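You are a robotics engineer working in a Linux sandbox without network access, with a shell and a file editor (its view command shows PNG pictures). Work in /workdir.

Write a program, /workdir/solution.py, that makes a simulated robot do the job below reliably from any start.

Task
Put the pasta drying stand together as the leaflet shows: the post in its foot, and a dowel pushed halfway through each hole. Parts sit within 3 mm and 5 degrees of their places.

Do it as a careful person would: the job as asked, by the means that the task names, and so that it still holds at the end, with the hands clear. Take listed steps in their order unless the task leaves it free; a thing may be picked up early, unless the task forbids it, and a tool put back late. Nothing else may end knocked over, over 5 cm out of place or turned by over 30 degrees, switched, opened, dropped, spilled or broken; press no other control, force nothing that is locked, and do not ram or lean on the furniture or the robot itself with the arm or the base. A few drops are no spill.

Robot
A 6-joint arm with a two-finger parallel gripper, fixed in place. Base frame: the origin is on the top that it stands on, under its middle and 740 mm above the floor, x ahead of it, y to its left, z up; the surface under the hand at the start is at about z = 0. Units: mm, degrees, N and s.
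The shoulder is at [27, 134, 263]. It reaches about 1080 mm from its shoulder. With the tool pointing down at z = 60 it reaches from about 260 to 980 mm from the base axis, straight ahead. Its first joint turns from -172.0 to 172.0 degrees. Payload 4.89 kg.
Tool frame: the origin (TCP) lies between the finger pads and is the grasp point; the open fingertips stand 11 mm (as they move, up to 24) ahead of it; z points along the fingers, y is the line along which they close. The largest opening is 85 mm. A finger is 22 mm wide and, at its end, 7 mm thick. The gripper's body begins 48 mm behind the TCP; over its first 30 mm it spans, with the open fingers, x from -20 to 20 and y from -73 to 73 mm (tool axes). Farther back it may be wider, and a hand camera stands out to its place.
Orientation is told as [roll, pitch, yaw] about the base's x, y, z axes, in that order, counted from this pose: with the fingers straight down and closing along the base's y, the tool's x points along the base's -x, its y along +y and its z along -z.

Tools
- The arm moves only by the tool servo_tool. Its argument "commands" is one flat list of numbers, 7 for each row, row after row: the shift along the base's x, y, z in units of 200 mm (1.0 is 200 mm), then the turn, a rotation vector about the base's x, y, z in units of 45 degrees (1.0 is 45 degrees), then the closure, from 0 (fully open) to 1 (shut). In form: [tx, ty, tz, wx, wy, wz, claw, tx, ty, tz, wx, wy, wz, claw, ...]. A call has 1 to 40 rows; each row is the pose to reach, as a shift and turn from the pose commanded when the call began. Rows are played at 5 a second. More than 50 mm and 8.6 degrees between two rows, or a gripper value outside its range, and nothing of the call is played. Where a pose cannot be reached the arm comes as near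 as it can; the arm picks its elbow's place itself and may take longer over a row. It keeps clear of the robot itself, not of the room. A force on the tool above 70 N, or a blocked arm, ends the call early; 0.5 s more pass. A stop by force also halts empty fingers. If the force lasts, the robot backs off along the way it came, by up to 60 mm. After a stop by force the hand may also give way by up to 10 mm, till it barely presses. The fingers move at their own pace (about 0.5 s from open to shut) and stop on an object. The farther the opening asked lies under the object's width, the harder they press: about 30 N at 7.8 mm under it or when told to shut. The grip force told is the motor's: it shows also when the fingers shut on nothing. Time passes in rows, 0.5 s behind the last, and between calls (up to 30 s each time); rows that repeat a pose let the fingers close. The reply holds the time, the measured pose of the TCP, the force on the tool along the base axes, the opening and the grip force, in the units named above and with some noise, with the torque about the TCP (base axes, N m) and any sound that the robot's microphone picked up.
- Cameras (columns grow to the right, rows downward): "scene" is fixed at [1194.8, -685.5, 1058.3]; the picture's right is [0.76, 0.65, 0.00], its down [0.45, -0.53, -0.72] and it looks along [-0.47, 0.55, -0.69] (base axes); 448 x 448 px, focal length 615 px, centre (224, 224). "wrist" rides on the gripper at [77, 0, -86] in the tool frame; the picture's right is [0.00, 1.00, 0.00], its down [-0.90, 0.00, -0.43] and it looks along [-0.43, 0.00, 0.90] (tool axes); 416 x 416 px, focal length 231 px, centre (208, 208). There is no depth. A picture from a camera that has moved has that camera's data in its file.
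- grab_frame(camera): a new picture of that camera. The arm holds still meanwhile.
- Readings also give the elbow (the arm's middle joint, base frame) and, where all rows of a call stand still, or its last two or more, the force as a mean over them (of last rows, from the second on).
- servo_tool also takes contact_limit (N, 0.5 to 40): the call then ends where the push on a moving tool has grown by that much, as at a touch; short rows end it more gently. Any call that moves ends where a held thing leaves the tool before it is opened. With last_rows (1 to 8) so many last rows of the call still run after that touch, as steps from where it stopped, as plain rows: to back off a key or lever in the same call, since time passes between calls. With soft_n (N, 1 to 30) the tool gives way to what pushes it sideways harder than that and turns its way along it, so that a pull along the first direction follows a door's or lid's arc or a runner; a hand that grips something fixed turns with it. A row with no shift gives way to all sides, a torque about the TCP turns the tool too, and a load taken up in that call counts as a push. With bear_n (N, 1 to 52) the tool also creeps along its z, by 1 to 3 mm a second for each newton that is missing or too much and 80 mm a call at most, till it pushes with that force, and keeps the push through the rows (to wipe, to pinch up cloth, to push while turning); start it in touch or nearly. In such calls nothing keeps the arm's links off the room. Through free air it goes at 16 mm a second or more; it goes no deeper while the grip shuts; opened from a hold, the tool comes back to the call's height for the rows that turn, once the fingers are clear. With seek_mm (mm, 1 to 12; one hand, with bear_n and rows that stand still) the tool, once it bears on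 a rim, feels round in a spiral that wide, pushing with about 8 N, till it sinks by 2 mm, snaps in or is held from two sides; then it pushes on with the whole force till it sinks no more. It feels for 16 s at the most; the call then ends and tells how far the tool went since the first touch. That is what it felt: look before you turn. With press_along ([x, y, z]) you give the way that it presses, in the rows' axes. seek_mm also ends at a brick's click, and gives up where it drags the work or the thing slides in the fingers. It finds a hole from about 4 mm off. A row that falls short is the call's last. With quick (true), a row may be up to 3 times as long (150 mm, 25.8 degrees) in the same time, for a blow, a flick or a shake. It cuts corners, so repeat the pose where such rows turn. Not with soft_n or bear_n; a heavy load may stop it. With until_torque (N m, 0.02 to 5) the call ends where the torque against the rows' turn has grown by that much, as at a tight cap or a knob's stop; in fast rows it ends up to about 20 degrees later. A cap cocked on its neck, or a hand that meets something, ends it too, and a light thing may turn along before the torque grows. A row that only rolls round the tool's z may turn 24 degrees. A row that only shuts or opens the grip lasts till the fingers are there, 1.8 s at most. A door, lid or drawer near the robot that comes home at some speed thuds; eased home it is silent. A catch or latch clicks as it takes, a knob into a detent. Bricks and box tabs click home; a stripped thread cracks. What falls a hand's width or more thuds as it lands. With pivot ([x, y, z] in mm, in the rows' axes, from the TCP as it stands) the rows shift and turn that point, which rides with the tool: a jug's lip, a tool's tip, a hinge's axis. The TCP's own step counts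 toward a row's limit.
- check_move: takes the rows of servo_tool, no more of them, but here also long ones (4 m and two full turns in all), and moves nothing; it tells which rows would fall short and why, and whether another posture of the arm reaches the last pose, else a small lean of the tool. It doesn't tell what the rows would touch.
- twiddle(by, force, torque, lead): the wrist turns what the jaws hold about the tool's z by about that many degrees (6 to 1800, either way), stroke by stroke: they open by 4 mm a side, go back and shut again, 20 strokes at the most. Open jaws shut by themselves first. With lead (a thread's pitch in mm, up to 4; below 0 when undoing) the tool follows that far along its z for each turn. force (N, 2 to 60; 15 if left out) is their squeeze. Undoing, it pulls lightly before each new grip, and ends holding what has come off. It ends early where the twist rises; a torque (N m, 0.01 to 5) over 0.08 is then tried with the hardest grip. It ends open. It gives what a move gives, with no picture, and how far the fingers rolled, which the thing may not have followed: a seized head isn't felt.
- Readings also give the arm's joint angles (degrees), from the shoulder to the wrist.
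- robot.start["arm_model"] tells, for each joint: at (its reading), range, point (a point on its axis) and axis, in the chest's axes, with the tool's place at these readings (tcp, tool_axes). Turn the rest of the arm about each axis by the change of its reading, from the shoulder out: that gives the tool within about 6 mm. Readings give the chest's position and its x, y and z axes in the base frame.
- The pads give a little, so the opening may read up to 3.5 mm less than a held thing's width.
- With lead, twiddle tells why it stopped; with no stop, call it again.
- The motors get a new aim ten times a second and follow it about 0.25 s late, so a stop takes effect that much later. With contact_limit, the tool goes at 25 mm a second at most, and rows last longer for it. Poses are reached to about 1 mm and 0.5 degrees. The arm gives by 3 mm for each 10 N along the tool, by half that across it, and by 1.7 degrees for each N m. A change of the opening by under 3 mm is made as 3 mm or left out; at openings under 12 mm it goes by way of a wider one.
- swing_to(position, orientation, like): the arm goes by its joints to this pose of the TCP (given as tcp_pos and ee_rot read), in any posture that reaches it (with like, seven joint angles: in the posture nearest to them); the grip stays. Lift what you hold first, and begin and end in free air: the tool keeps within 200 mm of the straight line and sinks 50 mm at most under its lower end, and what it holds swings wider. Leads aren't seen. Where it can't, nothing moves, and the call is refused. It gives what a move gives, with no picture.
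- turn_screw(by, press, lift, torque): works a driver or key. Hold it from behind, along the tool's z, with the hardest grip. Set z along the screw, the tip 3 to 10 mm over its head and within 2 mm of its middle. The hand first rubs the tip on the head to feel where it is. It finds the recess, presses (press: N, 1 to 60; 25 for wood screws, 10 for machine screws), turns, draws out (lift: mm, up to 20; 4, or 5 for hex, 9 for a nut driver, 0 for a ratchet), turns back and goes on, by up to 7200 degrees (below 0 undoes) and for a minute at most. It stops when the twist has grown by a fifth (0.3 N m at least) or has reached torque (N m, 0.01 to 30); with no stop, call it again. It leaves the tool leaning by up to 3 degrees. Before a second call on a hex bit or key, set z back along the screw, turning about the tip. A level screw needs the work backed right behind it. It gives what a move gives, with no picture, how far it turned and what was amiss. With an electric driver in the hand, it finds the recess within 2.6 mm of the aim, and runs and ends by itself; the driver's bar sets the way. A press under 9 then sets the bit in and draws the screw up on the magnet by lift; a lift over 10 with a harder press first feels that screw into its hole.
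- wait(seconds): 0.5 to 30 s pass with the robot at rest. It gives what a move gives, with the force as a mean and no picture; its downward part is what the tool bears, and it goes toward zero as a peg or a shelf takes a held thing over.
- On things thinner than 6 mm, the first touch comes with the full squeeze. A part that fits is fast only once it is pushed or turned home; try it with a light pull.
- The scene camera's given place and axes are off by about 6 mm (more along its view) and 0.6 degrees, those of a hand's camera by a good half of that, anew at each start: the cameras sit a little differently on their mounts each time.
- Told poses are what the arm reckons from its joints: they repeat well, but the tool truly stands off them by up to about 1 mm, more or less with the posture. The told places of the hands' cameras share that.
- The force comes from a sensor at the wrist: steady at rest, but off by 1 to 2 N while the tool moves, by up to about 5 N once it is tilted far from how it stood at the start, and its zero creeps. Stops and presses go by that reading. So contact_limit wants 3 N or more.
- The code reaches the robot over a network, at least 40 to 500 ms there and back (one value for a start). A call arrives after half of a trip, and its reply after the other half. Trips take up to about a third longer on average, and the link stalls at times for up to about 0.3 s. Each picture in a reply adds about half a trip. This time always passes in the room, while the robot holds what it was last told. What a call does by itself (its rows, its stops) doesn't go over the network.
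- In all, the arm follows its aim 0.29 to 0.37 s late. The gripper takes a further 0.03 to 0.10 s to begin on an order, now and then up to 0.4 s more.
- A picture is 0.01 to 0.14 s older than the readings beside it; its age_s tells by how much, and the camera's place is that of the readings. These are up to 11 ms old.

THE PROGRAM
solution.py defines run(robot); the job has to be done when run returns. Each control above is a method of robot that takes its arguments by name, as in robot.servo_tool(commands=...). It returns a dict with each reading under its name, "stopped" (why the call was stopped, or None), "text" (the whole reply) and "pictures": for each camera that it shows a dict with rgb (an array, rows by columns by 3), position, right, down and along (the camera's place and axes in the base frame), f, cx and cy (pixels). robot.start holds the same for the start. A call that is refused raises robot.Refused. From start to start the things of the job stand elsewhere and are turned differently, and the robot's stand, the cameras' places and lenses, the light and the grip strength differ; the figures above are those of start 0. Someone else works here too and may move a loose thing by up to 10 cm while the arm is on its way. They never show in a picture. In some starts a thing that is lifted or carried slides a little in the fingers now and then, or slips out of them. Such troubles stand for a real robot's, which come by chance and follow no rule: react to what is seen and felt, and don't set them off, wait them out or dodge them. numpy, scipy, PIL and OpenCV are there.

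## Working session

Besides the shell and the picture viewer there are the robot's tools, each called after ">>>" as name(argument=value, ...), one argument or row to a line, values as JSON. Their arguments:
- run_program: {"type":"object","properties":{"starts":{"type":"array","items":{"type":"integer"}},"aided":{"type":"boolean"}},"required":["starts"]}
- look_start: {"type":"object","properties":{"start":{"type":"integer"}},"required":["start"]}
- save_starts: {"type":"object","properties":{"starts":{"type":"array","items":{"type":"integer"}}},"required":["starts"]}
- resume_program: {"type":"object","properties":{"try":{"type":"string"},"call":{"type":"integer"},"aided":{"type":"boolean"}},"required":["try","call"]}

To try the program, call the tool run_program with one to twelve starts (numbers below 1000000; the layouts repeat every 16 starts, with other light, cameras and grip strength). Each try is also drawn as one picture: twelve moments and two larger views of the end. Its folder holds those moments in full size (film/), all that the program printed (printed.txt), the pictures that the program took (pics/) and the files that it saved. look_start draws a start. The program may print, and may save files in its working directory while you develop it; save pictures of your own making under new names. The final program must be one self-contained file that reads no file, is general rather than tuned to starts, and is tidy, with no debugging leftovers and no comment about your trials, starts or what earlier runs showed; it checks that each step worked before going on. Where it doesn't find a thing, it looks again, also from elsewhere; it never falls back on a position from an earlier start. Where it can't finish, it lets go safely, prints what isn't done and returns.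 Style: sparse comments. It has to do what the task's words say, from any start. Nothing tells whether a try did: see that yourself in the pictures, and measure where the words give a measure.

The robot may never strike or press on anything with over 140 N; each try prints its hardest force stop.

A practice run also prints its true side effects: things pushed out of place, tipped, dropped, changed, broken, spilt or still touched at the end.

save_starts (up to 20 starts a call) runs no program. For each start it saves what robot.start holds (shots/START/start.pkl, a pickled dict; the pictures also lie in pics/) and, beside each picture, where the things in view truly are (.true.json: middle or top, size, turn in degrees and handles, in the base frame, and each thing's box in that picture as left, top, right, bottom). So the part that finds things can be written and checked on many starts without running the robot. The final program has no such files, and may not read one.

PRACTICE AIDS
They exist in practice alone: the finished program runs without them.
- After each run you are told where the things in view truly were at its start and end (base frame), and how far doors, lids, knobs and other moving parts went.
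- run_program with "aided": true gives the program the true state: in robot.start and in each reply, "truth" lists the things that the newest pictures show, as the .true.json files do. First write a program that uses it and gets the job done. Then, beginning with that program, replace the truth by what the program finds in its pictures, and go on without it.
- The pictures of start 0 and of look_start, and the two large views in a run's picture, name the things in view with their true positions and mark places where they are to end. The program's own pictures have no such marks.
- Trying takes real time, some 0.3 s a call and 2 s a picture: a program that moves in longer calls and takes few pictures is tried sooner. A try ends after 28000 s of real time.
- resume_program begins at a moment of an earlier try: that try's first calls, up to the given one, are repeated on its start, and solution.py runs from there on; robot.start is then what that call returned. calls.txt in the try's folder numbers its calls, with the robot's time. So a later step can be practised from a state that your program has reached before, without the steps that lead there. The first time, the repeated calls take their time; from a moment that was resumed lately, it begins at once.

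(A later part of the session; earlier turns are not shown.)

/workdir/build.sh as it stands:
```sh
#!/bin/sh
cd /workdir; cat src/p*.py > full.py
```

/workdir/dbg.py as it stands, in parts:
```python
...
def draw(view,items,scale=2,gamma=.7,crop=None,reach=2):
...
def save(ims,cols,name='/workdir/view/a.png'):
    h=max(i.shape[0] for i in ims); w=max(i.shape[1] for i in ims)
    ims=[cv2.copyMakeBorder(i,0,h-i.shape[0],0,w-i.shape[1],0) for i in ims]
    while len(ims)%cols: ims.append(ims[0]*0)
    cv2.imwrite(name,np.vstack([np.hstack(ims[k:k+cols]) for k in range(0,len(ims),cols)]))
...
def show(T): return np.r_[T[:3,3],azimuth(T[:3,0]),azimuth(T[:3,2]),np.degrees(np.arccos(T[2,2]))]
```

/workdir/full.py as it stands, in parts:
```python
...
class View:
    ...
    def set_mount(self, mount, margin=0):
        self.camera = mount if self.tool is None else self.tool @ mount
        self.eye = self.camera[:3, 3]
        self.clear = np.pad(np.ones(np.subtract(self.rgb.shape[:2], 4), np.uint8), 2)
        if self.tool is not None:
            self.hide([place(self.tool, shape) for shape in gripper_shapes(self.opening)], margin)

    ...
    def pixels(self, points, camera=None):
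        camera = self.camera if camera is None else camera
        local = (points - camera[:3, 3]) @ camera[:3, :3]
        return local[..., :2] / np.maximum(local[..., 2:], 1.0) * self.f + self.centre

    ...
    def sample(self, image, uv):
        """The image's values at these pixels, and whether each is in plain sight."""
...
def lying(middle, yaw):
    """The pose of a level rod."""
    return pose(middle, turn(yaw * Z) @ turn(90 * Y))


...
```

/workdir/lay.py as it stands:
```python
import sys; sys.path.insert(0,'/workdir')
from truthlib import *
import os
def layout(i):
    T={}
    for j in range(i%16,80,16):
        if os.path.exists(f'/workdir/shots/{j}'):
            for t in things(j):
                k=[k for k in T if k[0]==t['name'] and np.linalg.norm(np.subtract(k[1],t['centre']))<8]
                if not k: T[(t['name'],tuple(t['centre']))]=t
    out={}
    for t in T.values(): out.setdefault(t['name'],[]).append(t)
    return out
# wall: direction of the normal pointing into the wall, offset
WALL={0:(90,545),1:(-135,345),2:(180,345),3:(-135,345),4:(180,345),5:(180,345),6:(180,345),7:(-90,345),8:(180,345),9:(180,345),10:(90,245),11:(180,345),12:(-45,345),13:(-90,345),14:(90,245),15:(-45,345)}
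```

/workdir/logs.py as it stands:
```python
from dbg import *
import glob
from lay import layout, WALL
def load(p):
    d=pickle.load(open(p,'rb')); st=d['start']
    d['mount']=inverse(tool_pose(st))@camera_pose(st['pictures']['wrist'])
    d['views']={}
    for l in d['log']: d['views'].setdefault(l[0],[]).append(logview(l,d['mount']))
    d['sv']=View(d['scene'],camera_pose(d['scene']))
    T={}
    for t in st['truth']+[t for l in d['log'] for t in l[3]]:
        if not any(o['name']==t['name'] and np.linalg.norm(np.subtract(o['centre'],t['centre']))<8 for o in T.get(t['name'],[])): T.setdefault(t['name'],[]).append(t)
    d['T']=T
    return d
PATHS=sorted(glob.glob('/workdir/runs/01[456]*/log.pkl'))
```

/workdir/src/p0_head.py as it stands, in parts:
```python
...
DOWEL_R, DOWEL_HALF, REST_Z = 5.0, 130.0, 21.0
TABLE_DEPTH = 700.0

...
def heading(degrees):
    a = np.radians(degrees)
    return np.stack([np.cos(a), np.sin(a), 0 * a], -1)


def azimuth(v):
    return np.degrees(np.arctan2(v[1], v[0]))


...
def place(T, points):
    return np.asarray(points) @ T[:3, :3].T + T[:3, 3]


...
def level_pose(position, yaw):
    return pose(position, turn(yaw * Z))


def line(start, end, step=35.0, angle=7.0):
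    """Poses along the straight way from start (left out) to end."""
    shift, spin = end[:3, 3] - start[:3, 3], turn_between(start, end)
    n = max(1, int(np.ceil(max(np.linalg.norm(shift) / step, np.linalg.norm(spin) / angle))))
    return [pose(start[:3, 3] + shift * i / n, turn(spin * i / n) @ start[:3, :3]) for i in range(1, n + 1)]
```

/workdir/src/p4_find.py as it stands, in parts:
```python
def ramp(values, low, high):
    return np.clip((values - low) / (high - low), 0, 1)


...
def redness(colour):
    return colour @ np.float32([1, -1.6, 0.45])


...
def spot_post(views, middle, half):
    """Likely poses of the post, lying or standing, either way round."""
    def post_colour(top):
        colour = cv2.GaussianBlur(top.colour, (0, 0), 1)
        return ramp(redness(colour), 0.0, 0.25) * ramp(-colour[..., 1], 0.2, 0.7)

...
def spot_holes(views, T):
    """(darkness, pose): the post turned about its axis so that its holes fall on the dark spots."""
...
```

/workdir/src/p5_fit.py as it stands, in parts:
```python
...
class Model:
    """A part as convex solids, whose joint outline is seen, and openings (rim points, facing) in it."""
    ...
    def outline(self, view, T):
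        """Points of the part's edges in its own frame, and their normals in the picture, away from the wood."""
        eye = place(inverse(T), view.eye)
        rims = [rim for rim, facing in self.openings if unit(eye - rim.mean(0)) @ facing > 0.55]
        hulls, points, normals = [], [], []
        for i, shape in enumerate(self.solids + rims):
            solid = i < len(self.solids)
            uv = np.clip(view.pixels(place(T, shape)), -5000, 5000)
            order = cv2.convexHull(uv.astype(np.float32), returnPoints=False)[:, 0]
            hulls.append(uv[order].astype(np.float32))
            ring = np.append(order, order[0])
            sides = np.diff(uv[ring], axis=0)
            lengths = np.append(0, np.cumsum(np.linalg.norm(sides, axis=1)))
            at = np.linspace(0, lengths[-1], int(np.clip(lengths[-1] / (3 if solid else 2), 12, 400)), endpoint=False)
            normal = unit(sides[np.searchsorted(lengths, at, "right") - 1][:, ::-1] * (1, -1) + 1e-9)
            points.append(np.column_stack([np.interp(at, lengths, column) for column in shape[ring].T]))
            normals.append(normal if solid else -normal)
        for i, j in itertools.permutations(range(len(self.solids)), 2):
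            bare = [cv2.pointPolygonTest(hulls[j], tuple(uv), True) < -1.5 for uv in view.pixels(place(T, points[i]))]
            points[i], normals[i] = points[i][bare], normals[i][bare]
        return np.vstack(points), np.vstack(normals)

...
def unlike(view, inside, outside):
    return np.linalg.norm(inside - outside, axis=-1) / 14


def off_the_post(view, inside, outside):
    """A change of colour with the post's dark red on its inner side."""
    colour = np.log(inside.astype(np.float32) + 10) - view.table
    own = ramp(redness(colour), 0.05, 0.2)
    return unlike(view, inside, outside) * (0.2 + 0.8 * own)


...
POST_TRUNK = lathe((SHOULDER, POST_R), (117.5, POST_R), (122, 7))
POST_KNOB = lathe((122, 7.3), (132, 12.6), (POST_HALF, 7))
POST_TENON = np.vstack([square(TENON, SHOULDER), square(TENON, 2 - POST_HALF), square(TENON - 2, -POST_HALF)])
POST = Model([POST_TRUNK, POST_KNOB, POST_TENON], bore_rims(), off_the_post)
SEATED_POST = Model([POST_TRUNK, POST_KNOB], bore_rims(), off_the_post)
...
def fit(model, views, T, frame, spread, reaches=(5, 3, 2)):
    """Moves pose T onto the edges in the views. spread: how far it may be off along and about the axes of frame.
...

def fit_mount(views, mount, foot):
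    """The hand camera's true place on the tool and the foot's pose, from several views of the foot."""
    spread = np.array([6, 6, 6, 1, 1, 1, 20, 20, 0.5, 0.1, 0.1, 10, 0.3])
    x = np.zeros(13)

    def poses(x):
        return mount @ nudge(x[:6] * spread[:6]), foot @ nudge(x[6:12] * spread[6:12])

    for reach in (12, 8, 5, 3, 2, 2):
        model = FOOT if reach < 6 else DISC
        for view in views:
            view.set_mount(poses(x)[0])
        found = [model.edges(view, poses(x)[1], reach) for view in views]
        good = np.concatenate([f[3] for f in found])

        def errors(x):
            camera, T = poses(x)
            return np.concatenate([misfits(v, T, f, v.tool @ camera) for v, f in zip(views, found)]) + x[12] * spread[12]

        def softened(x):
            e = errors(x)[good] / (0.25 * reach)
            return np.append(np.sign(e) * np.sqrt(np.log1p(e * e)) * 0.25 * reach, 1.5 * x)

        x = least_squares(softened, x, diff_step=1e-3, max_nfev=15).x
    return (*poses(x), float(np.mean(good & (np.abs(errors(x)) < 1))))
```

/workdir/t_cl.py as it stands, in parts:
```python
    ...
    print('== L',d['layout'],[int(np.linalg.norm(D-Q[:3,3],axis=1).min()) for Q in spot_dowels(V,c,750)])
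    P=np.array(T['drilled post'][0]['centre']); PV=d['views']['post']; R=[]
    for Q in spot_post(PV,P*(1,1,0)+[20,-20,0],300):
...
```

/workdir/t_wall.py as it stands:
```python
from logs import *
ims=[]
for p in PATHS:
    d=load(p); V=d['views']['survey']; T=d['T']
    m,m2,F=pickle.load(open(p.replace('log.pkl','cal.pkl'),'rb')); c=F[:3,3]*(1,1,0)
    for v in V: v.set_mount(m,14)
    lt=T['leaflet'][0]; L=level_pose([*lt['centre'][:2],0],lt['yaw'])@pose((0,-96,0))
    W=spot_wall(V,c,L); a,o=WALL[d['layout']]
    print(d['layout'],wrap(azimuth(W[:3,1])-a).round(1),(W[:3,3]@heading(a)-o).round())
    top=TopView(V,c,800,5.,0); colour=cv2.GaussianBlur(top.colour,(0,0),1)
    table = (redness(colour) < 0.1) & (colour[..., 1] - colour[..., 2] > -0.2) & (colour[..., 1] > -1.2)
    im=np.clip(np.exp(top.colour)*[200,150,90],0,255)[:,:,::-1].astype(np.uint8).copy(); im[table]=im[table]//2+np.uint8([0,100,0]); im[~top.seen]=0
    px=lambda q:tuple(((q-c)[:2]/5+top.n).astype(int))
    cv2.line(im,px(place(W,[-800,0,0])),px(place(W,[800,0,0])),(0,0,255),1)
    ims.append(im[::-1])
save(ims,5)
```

View /workdir/view/a.png

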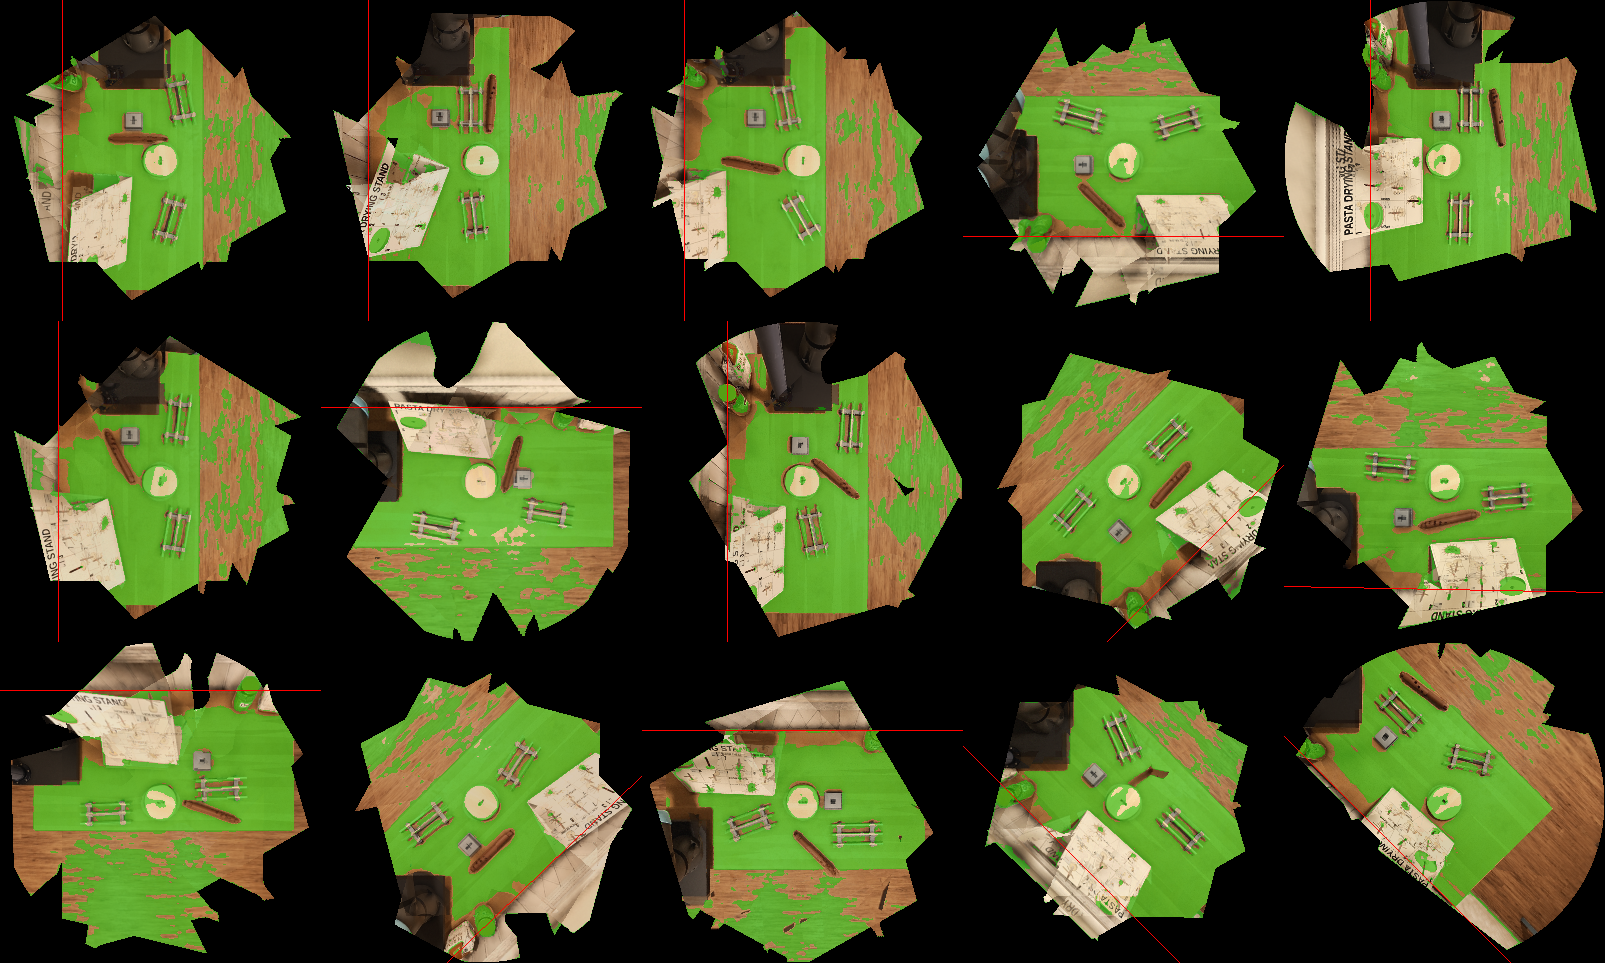

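```bash
cd /workdir; sed -i 's/TABLE_DEPTH = 700.0/TABLE_DEPTH = 680.0/' src/p0_head.py; sed -i 's/np.cumsum(np.linalg.norm(sides, axis=1)))/np.cumsum(np.linalg.norm(sides, axis=1) + 1e-6))/' src/p5_fit.py; ./build.sh; python3 t_cl.py 2>&1 | sed 's/np.float[0-9]*//g'
```

```text
== L 4 [3, 4, 2, 23, 2, 1]
  post [(0.0, 274, (0.0)), (0.0, 274, (0.0)), (0.46, 17, (-0.3)), (0.45, 16, (-0.1)), (0.39, 128, (0.1)), (0.05, 148, (0.1))] [13.27  1.89 -5.84] 0.5 [-90.13 179.88  89.91]
  rest [(1.0, (-0.5), (0.3)), (1.0, (0.5), (0.3)), (0.96, (0.8), (0.1))]
  rest [(0.99, (0.5), (-0.2)), (0.92, (-0.3), (-0.3)), (0.98, (0.8), (0.1))]
== L 5 [2, 4, 11, 2, 3, 2]
  post [(0.08, 281, (0.0)), (0.11, 279, (0.0)), (0.29, 290, (0.0)), (0.19, 294, (0.0)), (0.19, 127, (0.3)), (0.19, 138, (0.9))] [-245.65 -151.5     4.62] 0.27 [31.13 13.9  88.85]
  rest [(0.99, (1.0), (0.3)), (0.91, (0.4), (20.1)), (0.89, (0.3), (19.9)), (0.47, (11.5), (-260.9))]
  rest [(1.0, (0.7), (-0.1)), (0.99, (0.5), (-0.2)), (0.96, (0.3), (-0.8))]
== L 6 [2, 10, 5, 3, 4, 3]
  post [(0.49, 1, (-0.1)), (0.51, 2, (4.0)), (0.0, 329, (0.0)), (0.0, 329, (0.0)), (0.16, 144, (0.4)), (0.17, 128, (0.0))] [ 1.5  -1.42  1.41] 0.62 [ 79.4  -10.54  90.92]
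  rest [(0.92, (-0.4), (0.5)), (1.0, (0.8), (1.1)), (0.81, (-0.1), (26.1))]
  rest [(0.97, (-0.2), (-0.4)), (0.96, (0.6), (-0.5)), (0.96, (-0.0), (-0.5))]
== L 7 [3, 7, 2, 5, 6, 4]
  post [(0.0, 285, (0.0)), (0.0, 285, (0.0)), (0.17, 284, (0.0)), (0.12, 279, (0.4)), (0.07, 132, (0.0)), (0.07, 129, (0.1))] [-42.45 280.12  -3.31] 0.18 [11.13 97.56 89.81]
  rest [(0.99, (-0.3), (0.7)), (0.99, (1.2), (0.9)), (0.91, (0.0), (0.1))]
  rest [(1.0, (-1.5), (-0.6)), (0.98, (-0.7), (-0.9)), (0.91, (-0.8), (-0.3))]
== L 8 [3, 5, 3, 2, 2, 6]
  post [(0.29, 5, (4.0)), (0.42, 8, (1.8)), (0.55, 34, (-0.3)), (0.56, 35, (0.8)), (0.12, 128, (0.0)), (0.14, 141, (0.0))] [-0.08  1.01  0.25] 0.87 [-169.51   99.26   90.35]
  rest [(1.0, (0.3), (0.3)), (0.86, (-0.4), (38.7)), (0.82, (-0.4), (-0.3))]
  rest [(0.99, (-0.3), (-0.5)), (0.99, (0.3), (0.2)), (0.96, (-0.3), (0.1))]
== L 9 [3, 3, 1, 5, 3, 4]
  post [(0.24, 345, (0.4)), (0.22, 327, (-0.0)), (0.0, 331, (0.0)), (0.0, 331, (0.0)), (0.1, 139, (0.2)), (0.13, 130, (0.1))] [233.69 256.19   3.14] 0.25 [113.45  23.4   90.18]
  rest [(1.0, (0.8), (-0.0)), (1.0, (-0.3), (0.7)), (0.96, (0.3), (0.1))]
  rest [(1.0, (0.1), (-0.8)), (0.97, (0.3), (-0.5)), (0.91, (0.4), (-0.4))]
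== L 10 [2, 1, 1, 3, 3, 4]
  post [(0.68, 16, (-0.0)), (0.66, 10, (2.0)), (0.07, 300, (0.1)), (0.1, 272, (0.3)), (0.22, 126, (0.0)), (0.24, 136, (0.2))] [ 1.32  6.6  -1.16] 0.73 [ -16.06 -105.2    89.6 ]
  rest [(0.98, (0.4), (-0.4)), (0.93, (-0.7), (6.3)), (0.91, (0.2), (-0.1))]
  rest [(0.99, (-0.1), (-0.2)), (0.99, (-0.6), (-0.5)), (0.9, (-0.3), (0.3))]
== L 11 [1, 3, 4, 5, 0, 2]
  post [(0.58, 1, (-0.1)), (0.63, 1, (3.9)), (0.44, 51, (2.2)), (0.43, 56, (1.1)), (0.18, 132, (0.0)), (0.07, 204, (0.0))] [ 0.67 -1.31 -0.73] 0.83 [ 49.35 -40.63  90.19]
  rest [(0.99, (0.2), (-0.6)), (1.0, (0.7), (-0.4)), (0.96, (0.1), (-0.7))]
  rest [(1.0, (-0.3), (-0.8)), (0.98, (0.4), (-0.4)), (0.95, (-0.2), (-0.7))]
== L 12 [2, 2, 1, 1, 3, 2]
  post [(0.14, 287, (0.0)), (0.13, 293, (0.0)), (0.63, 0, (3.9)), (0.6, 0, (-0.3)), (0.09, 137, (0.0)), (0.17, 127, (0.0))] [1.05 1.14 1.08] 0.77 [138.82  48.82  90.  ]
  rest [(0.98, (-0.8), (-0.0)), (1.0, (-0.3), (-0.3)), (0.97, (-0.6), (-0.8))]
  rest [(0.98, (-0.7), (-0.3)), (0.94, (-0.4), (-0.8)), (1.0, (-0.1), (-1.0))]
== L 13 [1, 2, 3, 2, 2, 2]
  post [(0.31, 12, (1.9)), (0.39, 11, (3.9)), (0.0, 290, (0.0)), (0.0, 290, (0.0)), (0.15, 152, (0.1)), (0.11, 157, (0.1))] [-2.36 -5.34 -9.03] 0.42 [ -79.37 -170.6    84.32]
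  rest [(1.0, (0.2), (0.3)), (0.99, (0.5), (0.2)), (0.97, (-0.1), (-0.7))]
  rest [(0.98, (-1.7), (0.7)), (0.99, (-0.4), (0.4)), (0.91, (-1.0), (0.1))]
== L 14 [2, 2, 4, 4, 1, 4]
  post [(0.22, 54, (1.6)), (0.21, 51, (2.5)), (0.23, 14, (1.6)), (0.23, 14, (1.6)), (0.19, 148, (0.9)), (0.13, 139, (0.0))] [ 50.43 -11.59  -0.3 ] 0.24 [ 97.93 -25.33  91.4 ]
  rest [(0.95, (0.4), (-8.5)), (0.98, (1.0), (0.8)), (0.94, (0.3), (0.9))]
  rest [(0.99, (0.5), (-0.0)), (0.96, (1.2), (0.9)), (0.91, (0.5), (-0.6))]
== L 15 [2, 2, 1, 3, 1, 3, 298]
  post [(0.0, 300, (0.0)), (0.0, 300, (0.0)), (0.1, 314, (0.7)), (0.17, 330, (0.7)), (0.26, 135, (0.3)), (0.33, 129, (0.1))] [ 26.85  17.14 123.99] 0.28 [153.13 119.92   2.07]
  rest [(0.99, (-0.5), (-0.8)), (0.99, (0.1), (-0.5)), (0.96, (0.2), (-0.0))]
  rest [(0.99, (-0.5), (0.4)), (1.0, (-0.3), (-0.1)), (0.93, (0.3), (-0.1))]
== L 0 [2, 1, 2, 3, 4, 2]
  post [(0.47, 19, (1.3)), (0.45, 17, (-0.2)), (0.0, 292, (0.0)), (0.0, 292, (0.0)), (0.18, 179, (0.8)), (0.18, 137, (0.0))] [ -3.42  14.5  -14.66] 0.45 [-136.81  135.83   89.59]
  rest [(0.99, (-0.0), (0.2)), (0.99, (1.3), (0.2)), (0.94, (0.4), (-0.6))]
  rest [(0.98, (0.0), (0.5)), (0.98, (0.5), (-0.1)), (0.99, (-0.1), (-0.2))]
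== L 1 [4, 4, 5, 7, 5, 6]
  post [(0.15, 315, (-0.1)), (0.16, 314, (0.3)), (0.17, 133, (0.8)), (0.17, 146, (-0.1)), (0.93, 1, (1.3)), (0.77, 2, (1.4))] [-0.17  1.04  1.74] 0.89 [ 33.98 150.27   0.09]
  rest [(0.99, (-0.4), (-1.8)), (0.99, (0.6), (-0.8)), (0.92, (-0.2), (-0.9))]
  rest [(0.99, (0.3), (-1.9)), (0.97, (0.9), (-1.2)), (0.91, (0.6), (-2.4))]
== L 3 [3, 3, 3, 3, 2, 5]
  post [(0.69, 0, (3.9)), (0.68, 1, (-0.0)), (0.0, 288, (0.0)), (0.0, 288, (0.0)), (0.13, 126, (0.0)), (0.17, 132, (0.0))] [-0.61  0.83 -0.25] 0.83 [-127.41  142.61   90.16]
  rest [(0.99, (0.3), (0.4)), (0.99, (-0.0), (-0.2)), (1.0, (-0.4), (0.2))]
  rest [(0.98, (0.3), (0.1)), (0.99, (-0.3), (0.5)), (0.96, (0.3), (0.5))]
```

View /workdir/view/a.png

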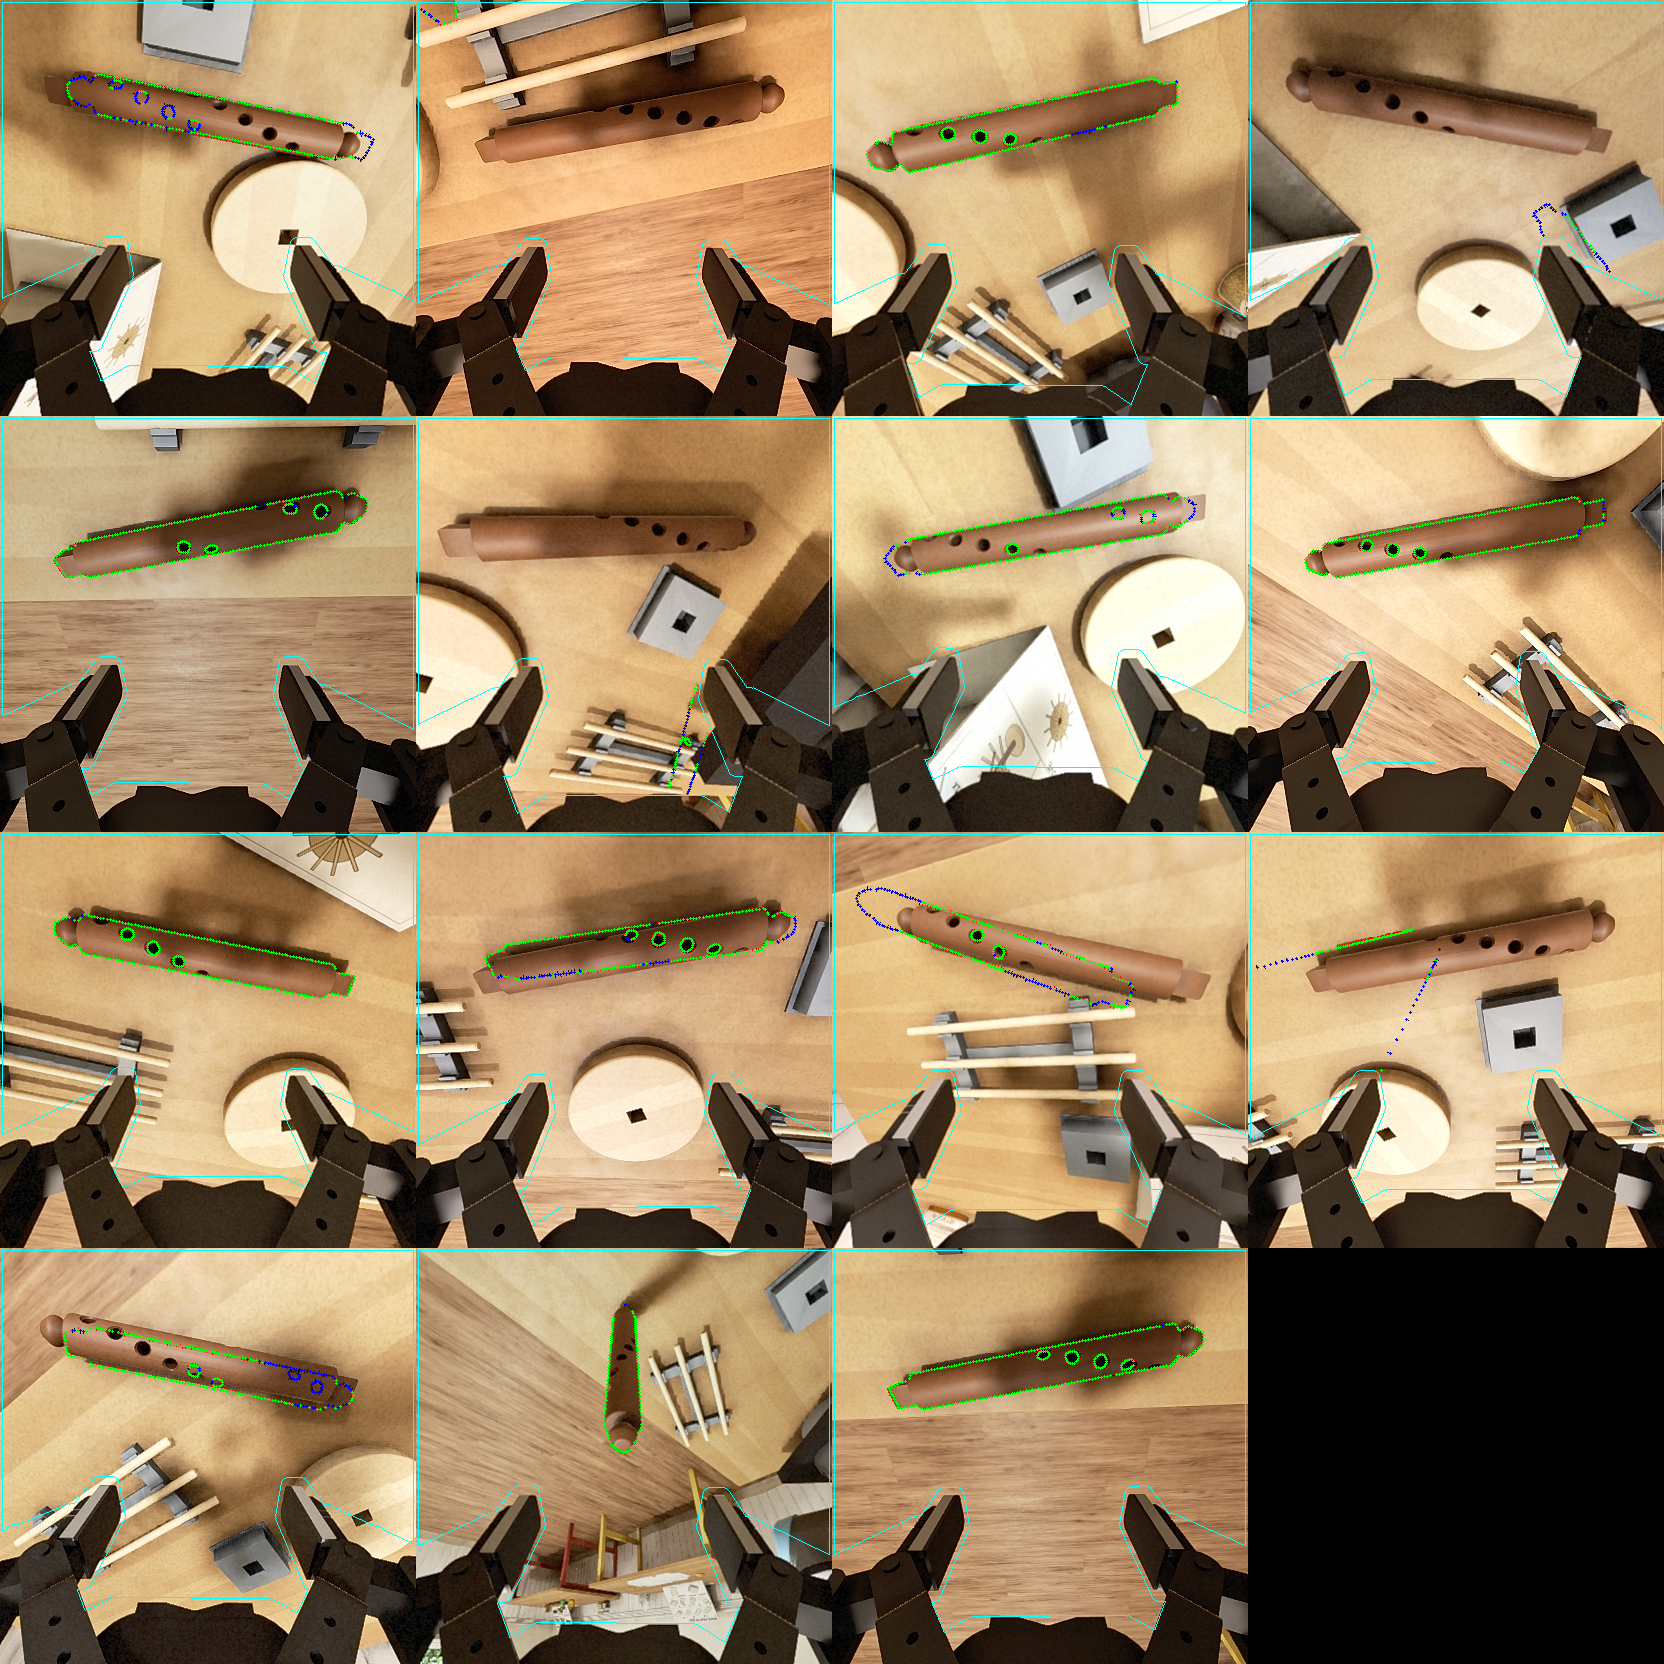

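```bash
cd /workdir; cat > t_col.py <<'E'
from logs import *
im=np.full((800,1600,3),255,np.uint8); rng=np.random.default_rng(0)
def plot(c,col,n):
    c=c[rng.integers(len(c),size=n)]
    for x in c:
        cv2.circle(im,(int(400+600*(x[0]-x[1])),int(400-600*(x[1]-x[2]))),1,col,-1)
        cv2.circle(im,(int(1100+700*(x[0]-1.7*x[1]+.7*x[2])),int(150-300*x[1])),1,col,-1)
for p in PATHS:
    d=load(p); T=d['T']; t=T['drilled post'][0]
    if t['tilt']==0: continue
    m,m2,F=pickle.load(open(p.replace('log.pkl','cal.pkl'),'rb')); c=F[:3,3]*(1,1,0)
    a,o=WALL[d['layout']]
    Q=lying(np.array(t['centre']),t['yaw']+90)
    for v in d['views']['post']+d['views']['survey'][:2]:
        v.set_mount(m2,5)
        P=place(Q,rng.uniform((0,-11,-110),(0,11,110),(300,3))); l,s=v.sample(v.log,v.pixels(P))
        if s.sum()>5: plot(l[s]-v.table,(0,0,255),60)
        P=place(Q,rng.uniform((17,30,-150),(17,60,150),(300,3))*rng.choice([[1,1,1],[1,-1,1]],300)); l,s=v.sample(v.log,v.pixels(P)); fl=P@heading(a)<o-680
        if (s&~fl).sum()>5: plot(l[s&~fl]-v.table,(0,160,0),90)
        if (s&fl).sum()>5: plot(l[s&fl]-v.table,(255,0,0),60)
for k in np.arange(-.6,.61,.2):
    cv2.line(im,(int(400+600*k),0),(int(400+600*k),800),(0,0,0) if abs(k)<.01 else (200,200,200)); cv2.line(im,(0,int(400-600*k)),(800,int(400-600*k)),(0,0,0) if abs(k)<.01 else (200,200,200))
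    cv2.line(im,(int(1100+700*k),0),(int(1100+700*k),800),(0,0,0) if abs(k)<.01 else (200,200,200))
for k in (0,-.5,-1,-1.5): cv2.line(im,(800,int(150-300*k)),(1600,int(150-300*k)),(200,200,200))
save([im],1)
E
python3 t_col.py
```

```text
(no output)
```

View /workdir/view/a.png

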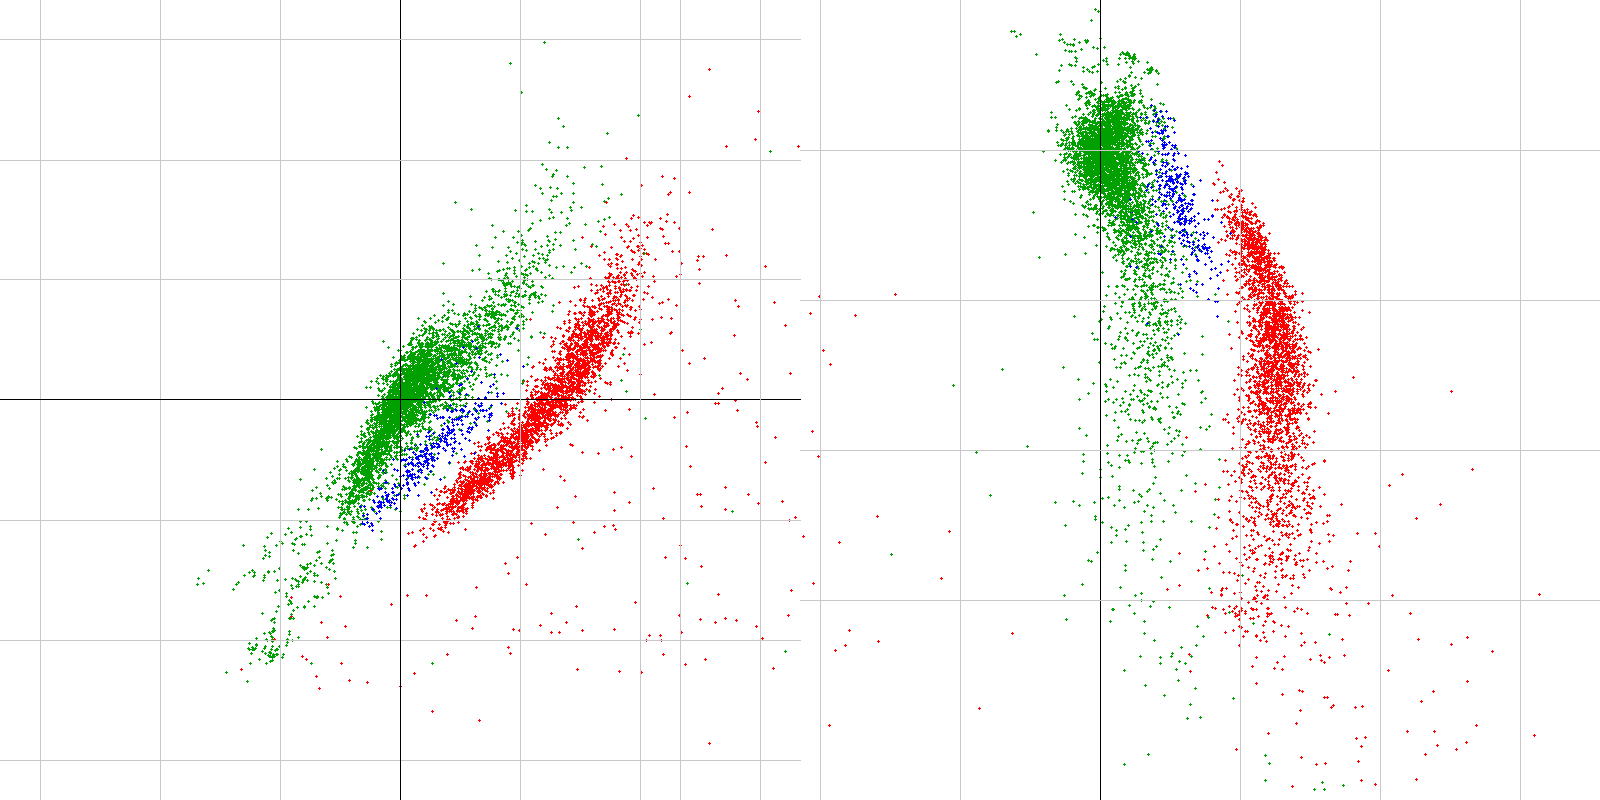

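```bash
cd /workdir; python3 - <<'E'
s=open('src/p4_find.py').read()
s=s.replace('[1, -1.6, 0.45]','[1, -1.7, 0.7]')
s=s.replace('''        return ramp(redness(colour), 0.0, 0.25) * ramp(-colour[..., 1], 0.2, 0.7)''','''        return ramp(redness(colour), 0.11, 0.19) * ramp(-colour[..., 1], 0.0, 0.2)''')
open('src/p4_find.py','w').write(s)
s=open('src/p5_fit.py').read()
s=s.replace('''    colour = np.log(inside.astype(np.float32) + 10) - view.table
    own = ramp(redness(colour), 0.05, 0.2)
    return unlike(view, inside, outside) * (0.2 + 0.8 * own)''','''    own, other = (ramp(redness(np.log(rgb + 10) - view.table), 0.08, 0.19) for rgb in (inside, outside))
    return unlike(view, inside, outside) * (0.15 + 0.85 * own) * (1.2 - 0.5 * other)''')
s=s.replace('''def fit_mount(''','''def fit_resting(model, views, T, reaches, roll=0.0):
    """Fits a thing that lies or stands on something level."""
    if T[2, 2] > 0.9:
        return fit(model, views, T, T, (10, 10, 0.1, 0.02, 0.02, roll + 0.02), reaches)
    return fit(model, views, T, level_pose(T[:3, 3], azimuth(T[:3, 2])), (15, 10, 0.1, roll + 0.02, 0.02, 3), reaches)


def find_post(views, middle, half):
    """The loose post's pose, or None."""
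    found = []
    for T in spot_post(views, middle, half):
        T, share = fit_resting(BARE_POST, views, T, (10, 5, 3))
        darkness, T = spot_holes(views, T)
        found.append((share + darkness / (8 * len(views)), T))
    T, share = fit_resting(POST, views, max(found, key=lambda pair: pair[0])[1], (4, 3, 2), roll=5)
    return T if share > 0.45 else None


def fit_mount(''')
s=s.replace('''POST = Model([POST_TRUNK''','''BARE_POST = Model([POST_TRUNK, POST_KNOB, POST_TENON], contrast=off_the_post)
POST = Model([POST_TRUNK''')
open('src/p5_fit.py','w').write(s)
E
./build.sh; python3 t_wall.py | tr '\n' ';'; cat > t_cl.py <<'E'
from logs import *
import time
ims=[]
for p in PATHS:
    d=load(p); V=d['views']['survey']; t=time.time(); T=d['T']
    m,m2,F=pickle.load(open(p.replace('log.pkl','cal.pkl'),'rb')); c=F[:3,3]*(1,1,0)
    for vs in d['views'].values():
        for v in vs: v.set_mount(m2,3)
    for v in V: v.set_mount(m,14)
    P=np.array(T['drilled post'][0]['centre']); PV=d['views']['post']; print('L',d['layout'])
    for vs,mid,half in ((V,c,750),(PV,P*(1,1,0)+[20,-20,0],300),(PV[:1],P*(1,1,0)+[20,-20,0],300)):
        t=time.time(); Q=find_post(vs,mid,half)
        if Q is None: print('   none'); continue
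        print('  ',Q[:3,3]-P,round(fit_resting(POST,vs,Q,(2,),5)[1],2),show(Q)[4:],Q[:3,0],round(spot_holes(vs,Q)[0],1),round(time.time()-t,1))
        if vs is PV: ims.append(draw(PV[0],[(POST,Q)],1.0))
save(ims,4)
E
python3 t_cl.py 2>&1 | sed 's/np.float[0-9]*//g'
```

```text
4 0.0 -3.0;5 0.0 2.0;6 0.0 -0.0;7 0.0 -4.0;8 0.0 -3.0;9 0.0 -1.0;10 0.0 -1.0;11 0.0 0.0;12 0.0 -6.0;13 -1.0 1.0;14 0.0 -4.0;15 -1.0 -3.0;0 0.0 -5.0;1 0.0 0.0;3 0.0 -4.0;L 4
   [1.29 0.91 0.01] 0.7 [-0.85 90.01] [0.01 1.   0.09] 7.3 2.3
   [ 1.41  0.17 -0.06] 0.71 [-0.13 90.01] [0.   0.99 0.1 ] 3.9 1.0
   [0.89 1.12 0.06] 0.77 [-0.1 90. ] [0.   0.98 0.17] 2.0 0.6
L 5
   [0.18 1.86 0.  ] 0.8 [86.77 90.  ] [-0.98  0.06  0.2 ] 5.9 2.2
   [0.16 1.56 0.18] 0.84 [87.13 90.  ] [-0.99  0.05  0.13] 3.9 1.0
   [0.14 1.48 0.09] 0.84 [87.12 90.  ] [-0.99  0.05  0.13] 2.0 0.5
L 6
   [ 0.19 -0.48 -0.1 ] 0.77 [-11.16  90.  ] [0.19 0.98 0.09] 6.8 2.2
   [ 1.67 -0.99  0.08] 0.67 [-10.85  90.  ] [0.19 0.98 0.07] 4.0 1.1
   [ 1.89 -0.95  0.03] 0.7 [-10.89  90.01] [0.19 0.98 0.07] 2.0 0.6
L 7
   [ 0.81 -1.61 -0.  ] 0.78 [-44.2   89.99] [0.7  0.71 0.07] 7.0 2.2
   [ 0.88 -0.75 -0.09] 0.67 [-43.98  90.  ] [0.69 0.72 0.09] 3.9 1.0
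   [ 0.74 -0.78  0.09] 0.74 [-43.99  90.  ] [0.69 0.72 0.1 ] 2.0 0.6
L 8
   [-3.2   0.28 -0.05] 0.7 [99.14 90.02] [-0.71 -0.11 -0.7 ] 4.1 2.3
   [-0.11  1.11 -0.07] 0.86 [99.26 90.  ] [-0.26 -0.04 -0.97] 4.0 1.1
   [-0.2   0.87  0.08] 0.83 [99.26 90.  ] [-0.27 -0.04 -0.96] 2.0 0.6
L 9
   [-1.72  2.9   0.04] 0.82 [117.76  90.  ] [-0.88 -0.46  0.08] 7.1 2.3
   [-0.92  0.67 -0.29] 0.83 [118.14  90.  ] [-0.88 -0.47  0.11] 3.8 1.0
   [-1.08  0.33  0.07] 0.83 [118.1  90. ] [-0.88 -0.47  0.12] 2.0 0.6
L 10
   [ 0.94  0.56 -0.03] 0.76 [74.67 90.02] [-0.96  0.26  0.07] 6.5 2.3
   [-0.42  0.18 -0.04] 0.91 [74.81 90.01] [-0.96  0.26  0.11] 3.9 1.0
   [-0.26  0.04  0.06] 0.93 [74.78 90.  ] [-0.96  0.26  0.1 ] 2.0 0.6
L 11
   [ 0.52 -1.81 -0.07] 0.82 [-40.55  90.  ] [0.65 0.76 0.05] 8.1 2.2
   [ 0.59 -1.14 -0.21] 0.85 [-40.63  90.01] [0.65 0.75 0.11] 3.9 1.0
   [-0.7  -1.04  0.05] 0.65 [-40.9  90. ] [0.65 0.76 0.03] 2.0 0.6
L 12
   [1.69 1.01 0.04] 0.75 [48.63 89.99] [-0.75  0.66  0.09] 7.7 2.3
   [1.12 1.17 0.1 ] 0.81 [48.8  89.99] [-0.75  0.66  0.1 ] 3.9 1.0
   [1.2  1.23 0.04] 0.86 [48.87 90.01] [-0.75  0.66  0.07] 2.0 0.5
L 13
   [-1.08 -1.93  0.04] 0.88 [-167.69   90.  ] [ 0.21 -0.97  0.11] 8.0 2.2
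   [-0.49 -0.6  -0.21] 0.76 [-167.75   90.01] [ 0.21 -0.97  0.12] 3.9 1.1
   [-0.45 -0.8   0.09] 0.8 [-167.7   90. ] [ 0.21 -0.97  0.14] 2.0 0.5
L 14
   [ 3.61 -0.85  0.1 ] 0.82 [-19.17  90.  ] [0.32 0.93 0.16] 7.3 2.3
   [ 1.64 -0.34  0.13] 0.8 [-19.13  90.  ] [0.32 0.94 0.13] 3.8 1.0
   [ 1.71 -0.48  0.07] 0.75 [-19.16  89.99] [0.33 0.94 0.12] 2.0 0.5
L 15
   [-1.29 -0.66 -0.01] 0.82 [-135.99   90.01] [ 0.69 -0.72  0.1 ] 7.6 2.2
   [-0.85 -1.14  0.08] 0.85 [-136.08   90.  ] [ 0.69 -0.71  0.13] 3.9 1.0
   [-0.9  -1.26  0.07] 0.84 [-136.12   90.  ] [ 0.69 -0.71  0.13] 2.0 0.6
L 0
   [ 1.69 -1.33  0.03] 0.81 [-44.23  90.  ] [0.7  0.72 0.06] 5.5 2.3
   [ 0.34 -0.55  0.34] 0.86 [-44.11  90.  ] [0.69 0.72 0.08] 3.9 1.1
   [ 0.5  -0.61  0.11] 0.83 [-44.11  90.  ] [0.69 0.72 0.07] 2.0 0.6
L 1
   [ 0.53  3.15 -0.45] 0.71 [11.12  0.  ] [ 0.84  0.55 -0.  ] 1.1 2.1
   [-0.06  1.25 -0.39] 0.76 [178.6   0. ] [0.81 0.58 0.  ] 1.3 1.0
   [-0.06  2.37 -0.5 ] 0.81 [166.59   0.01] [0.92 0.39 0.  ] 0.6 0.5
L 3
   [-1.76  1.04  0.  ] 0.77 [142.62  90.  ] [-0.59 -0.78  0.21] 2.0 2.2
   [-0.45  0.68 -0.11] 0.83 [142.58  90.01] [-0.6  -0.79  0.11] 3.9 1.0
   [-0.5   0.46  0.09] 0.75 [142.58  90.  ] [-0.6  -0.79  0.11] 2.0 0.5
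```

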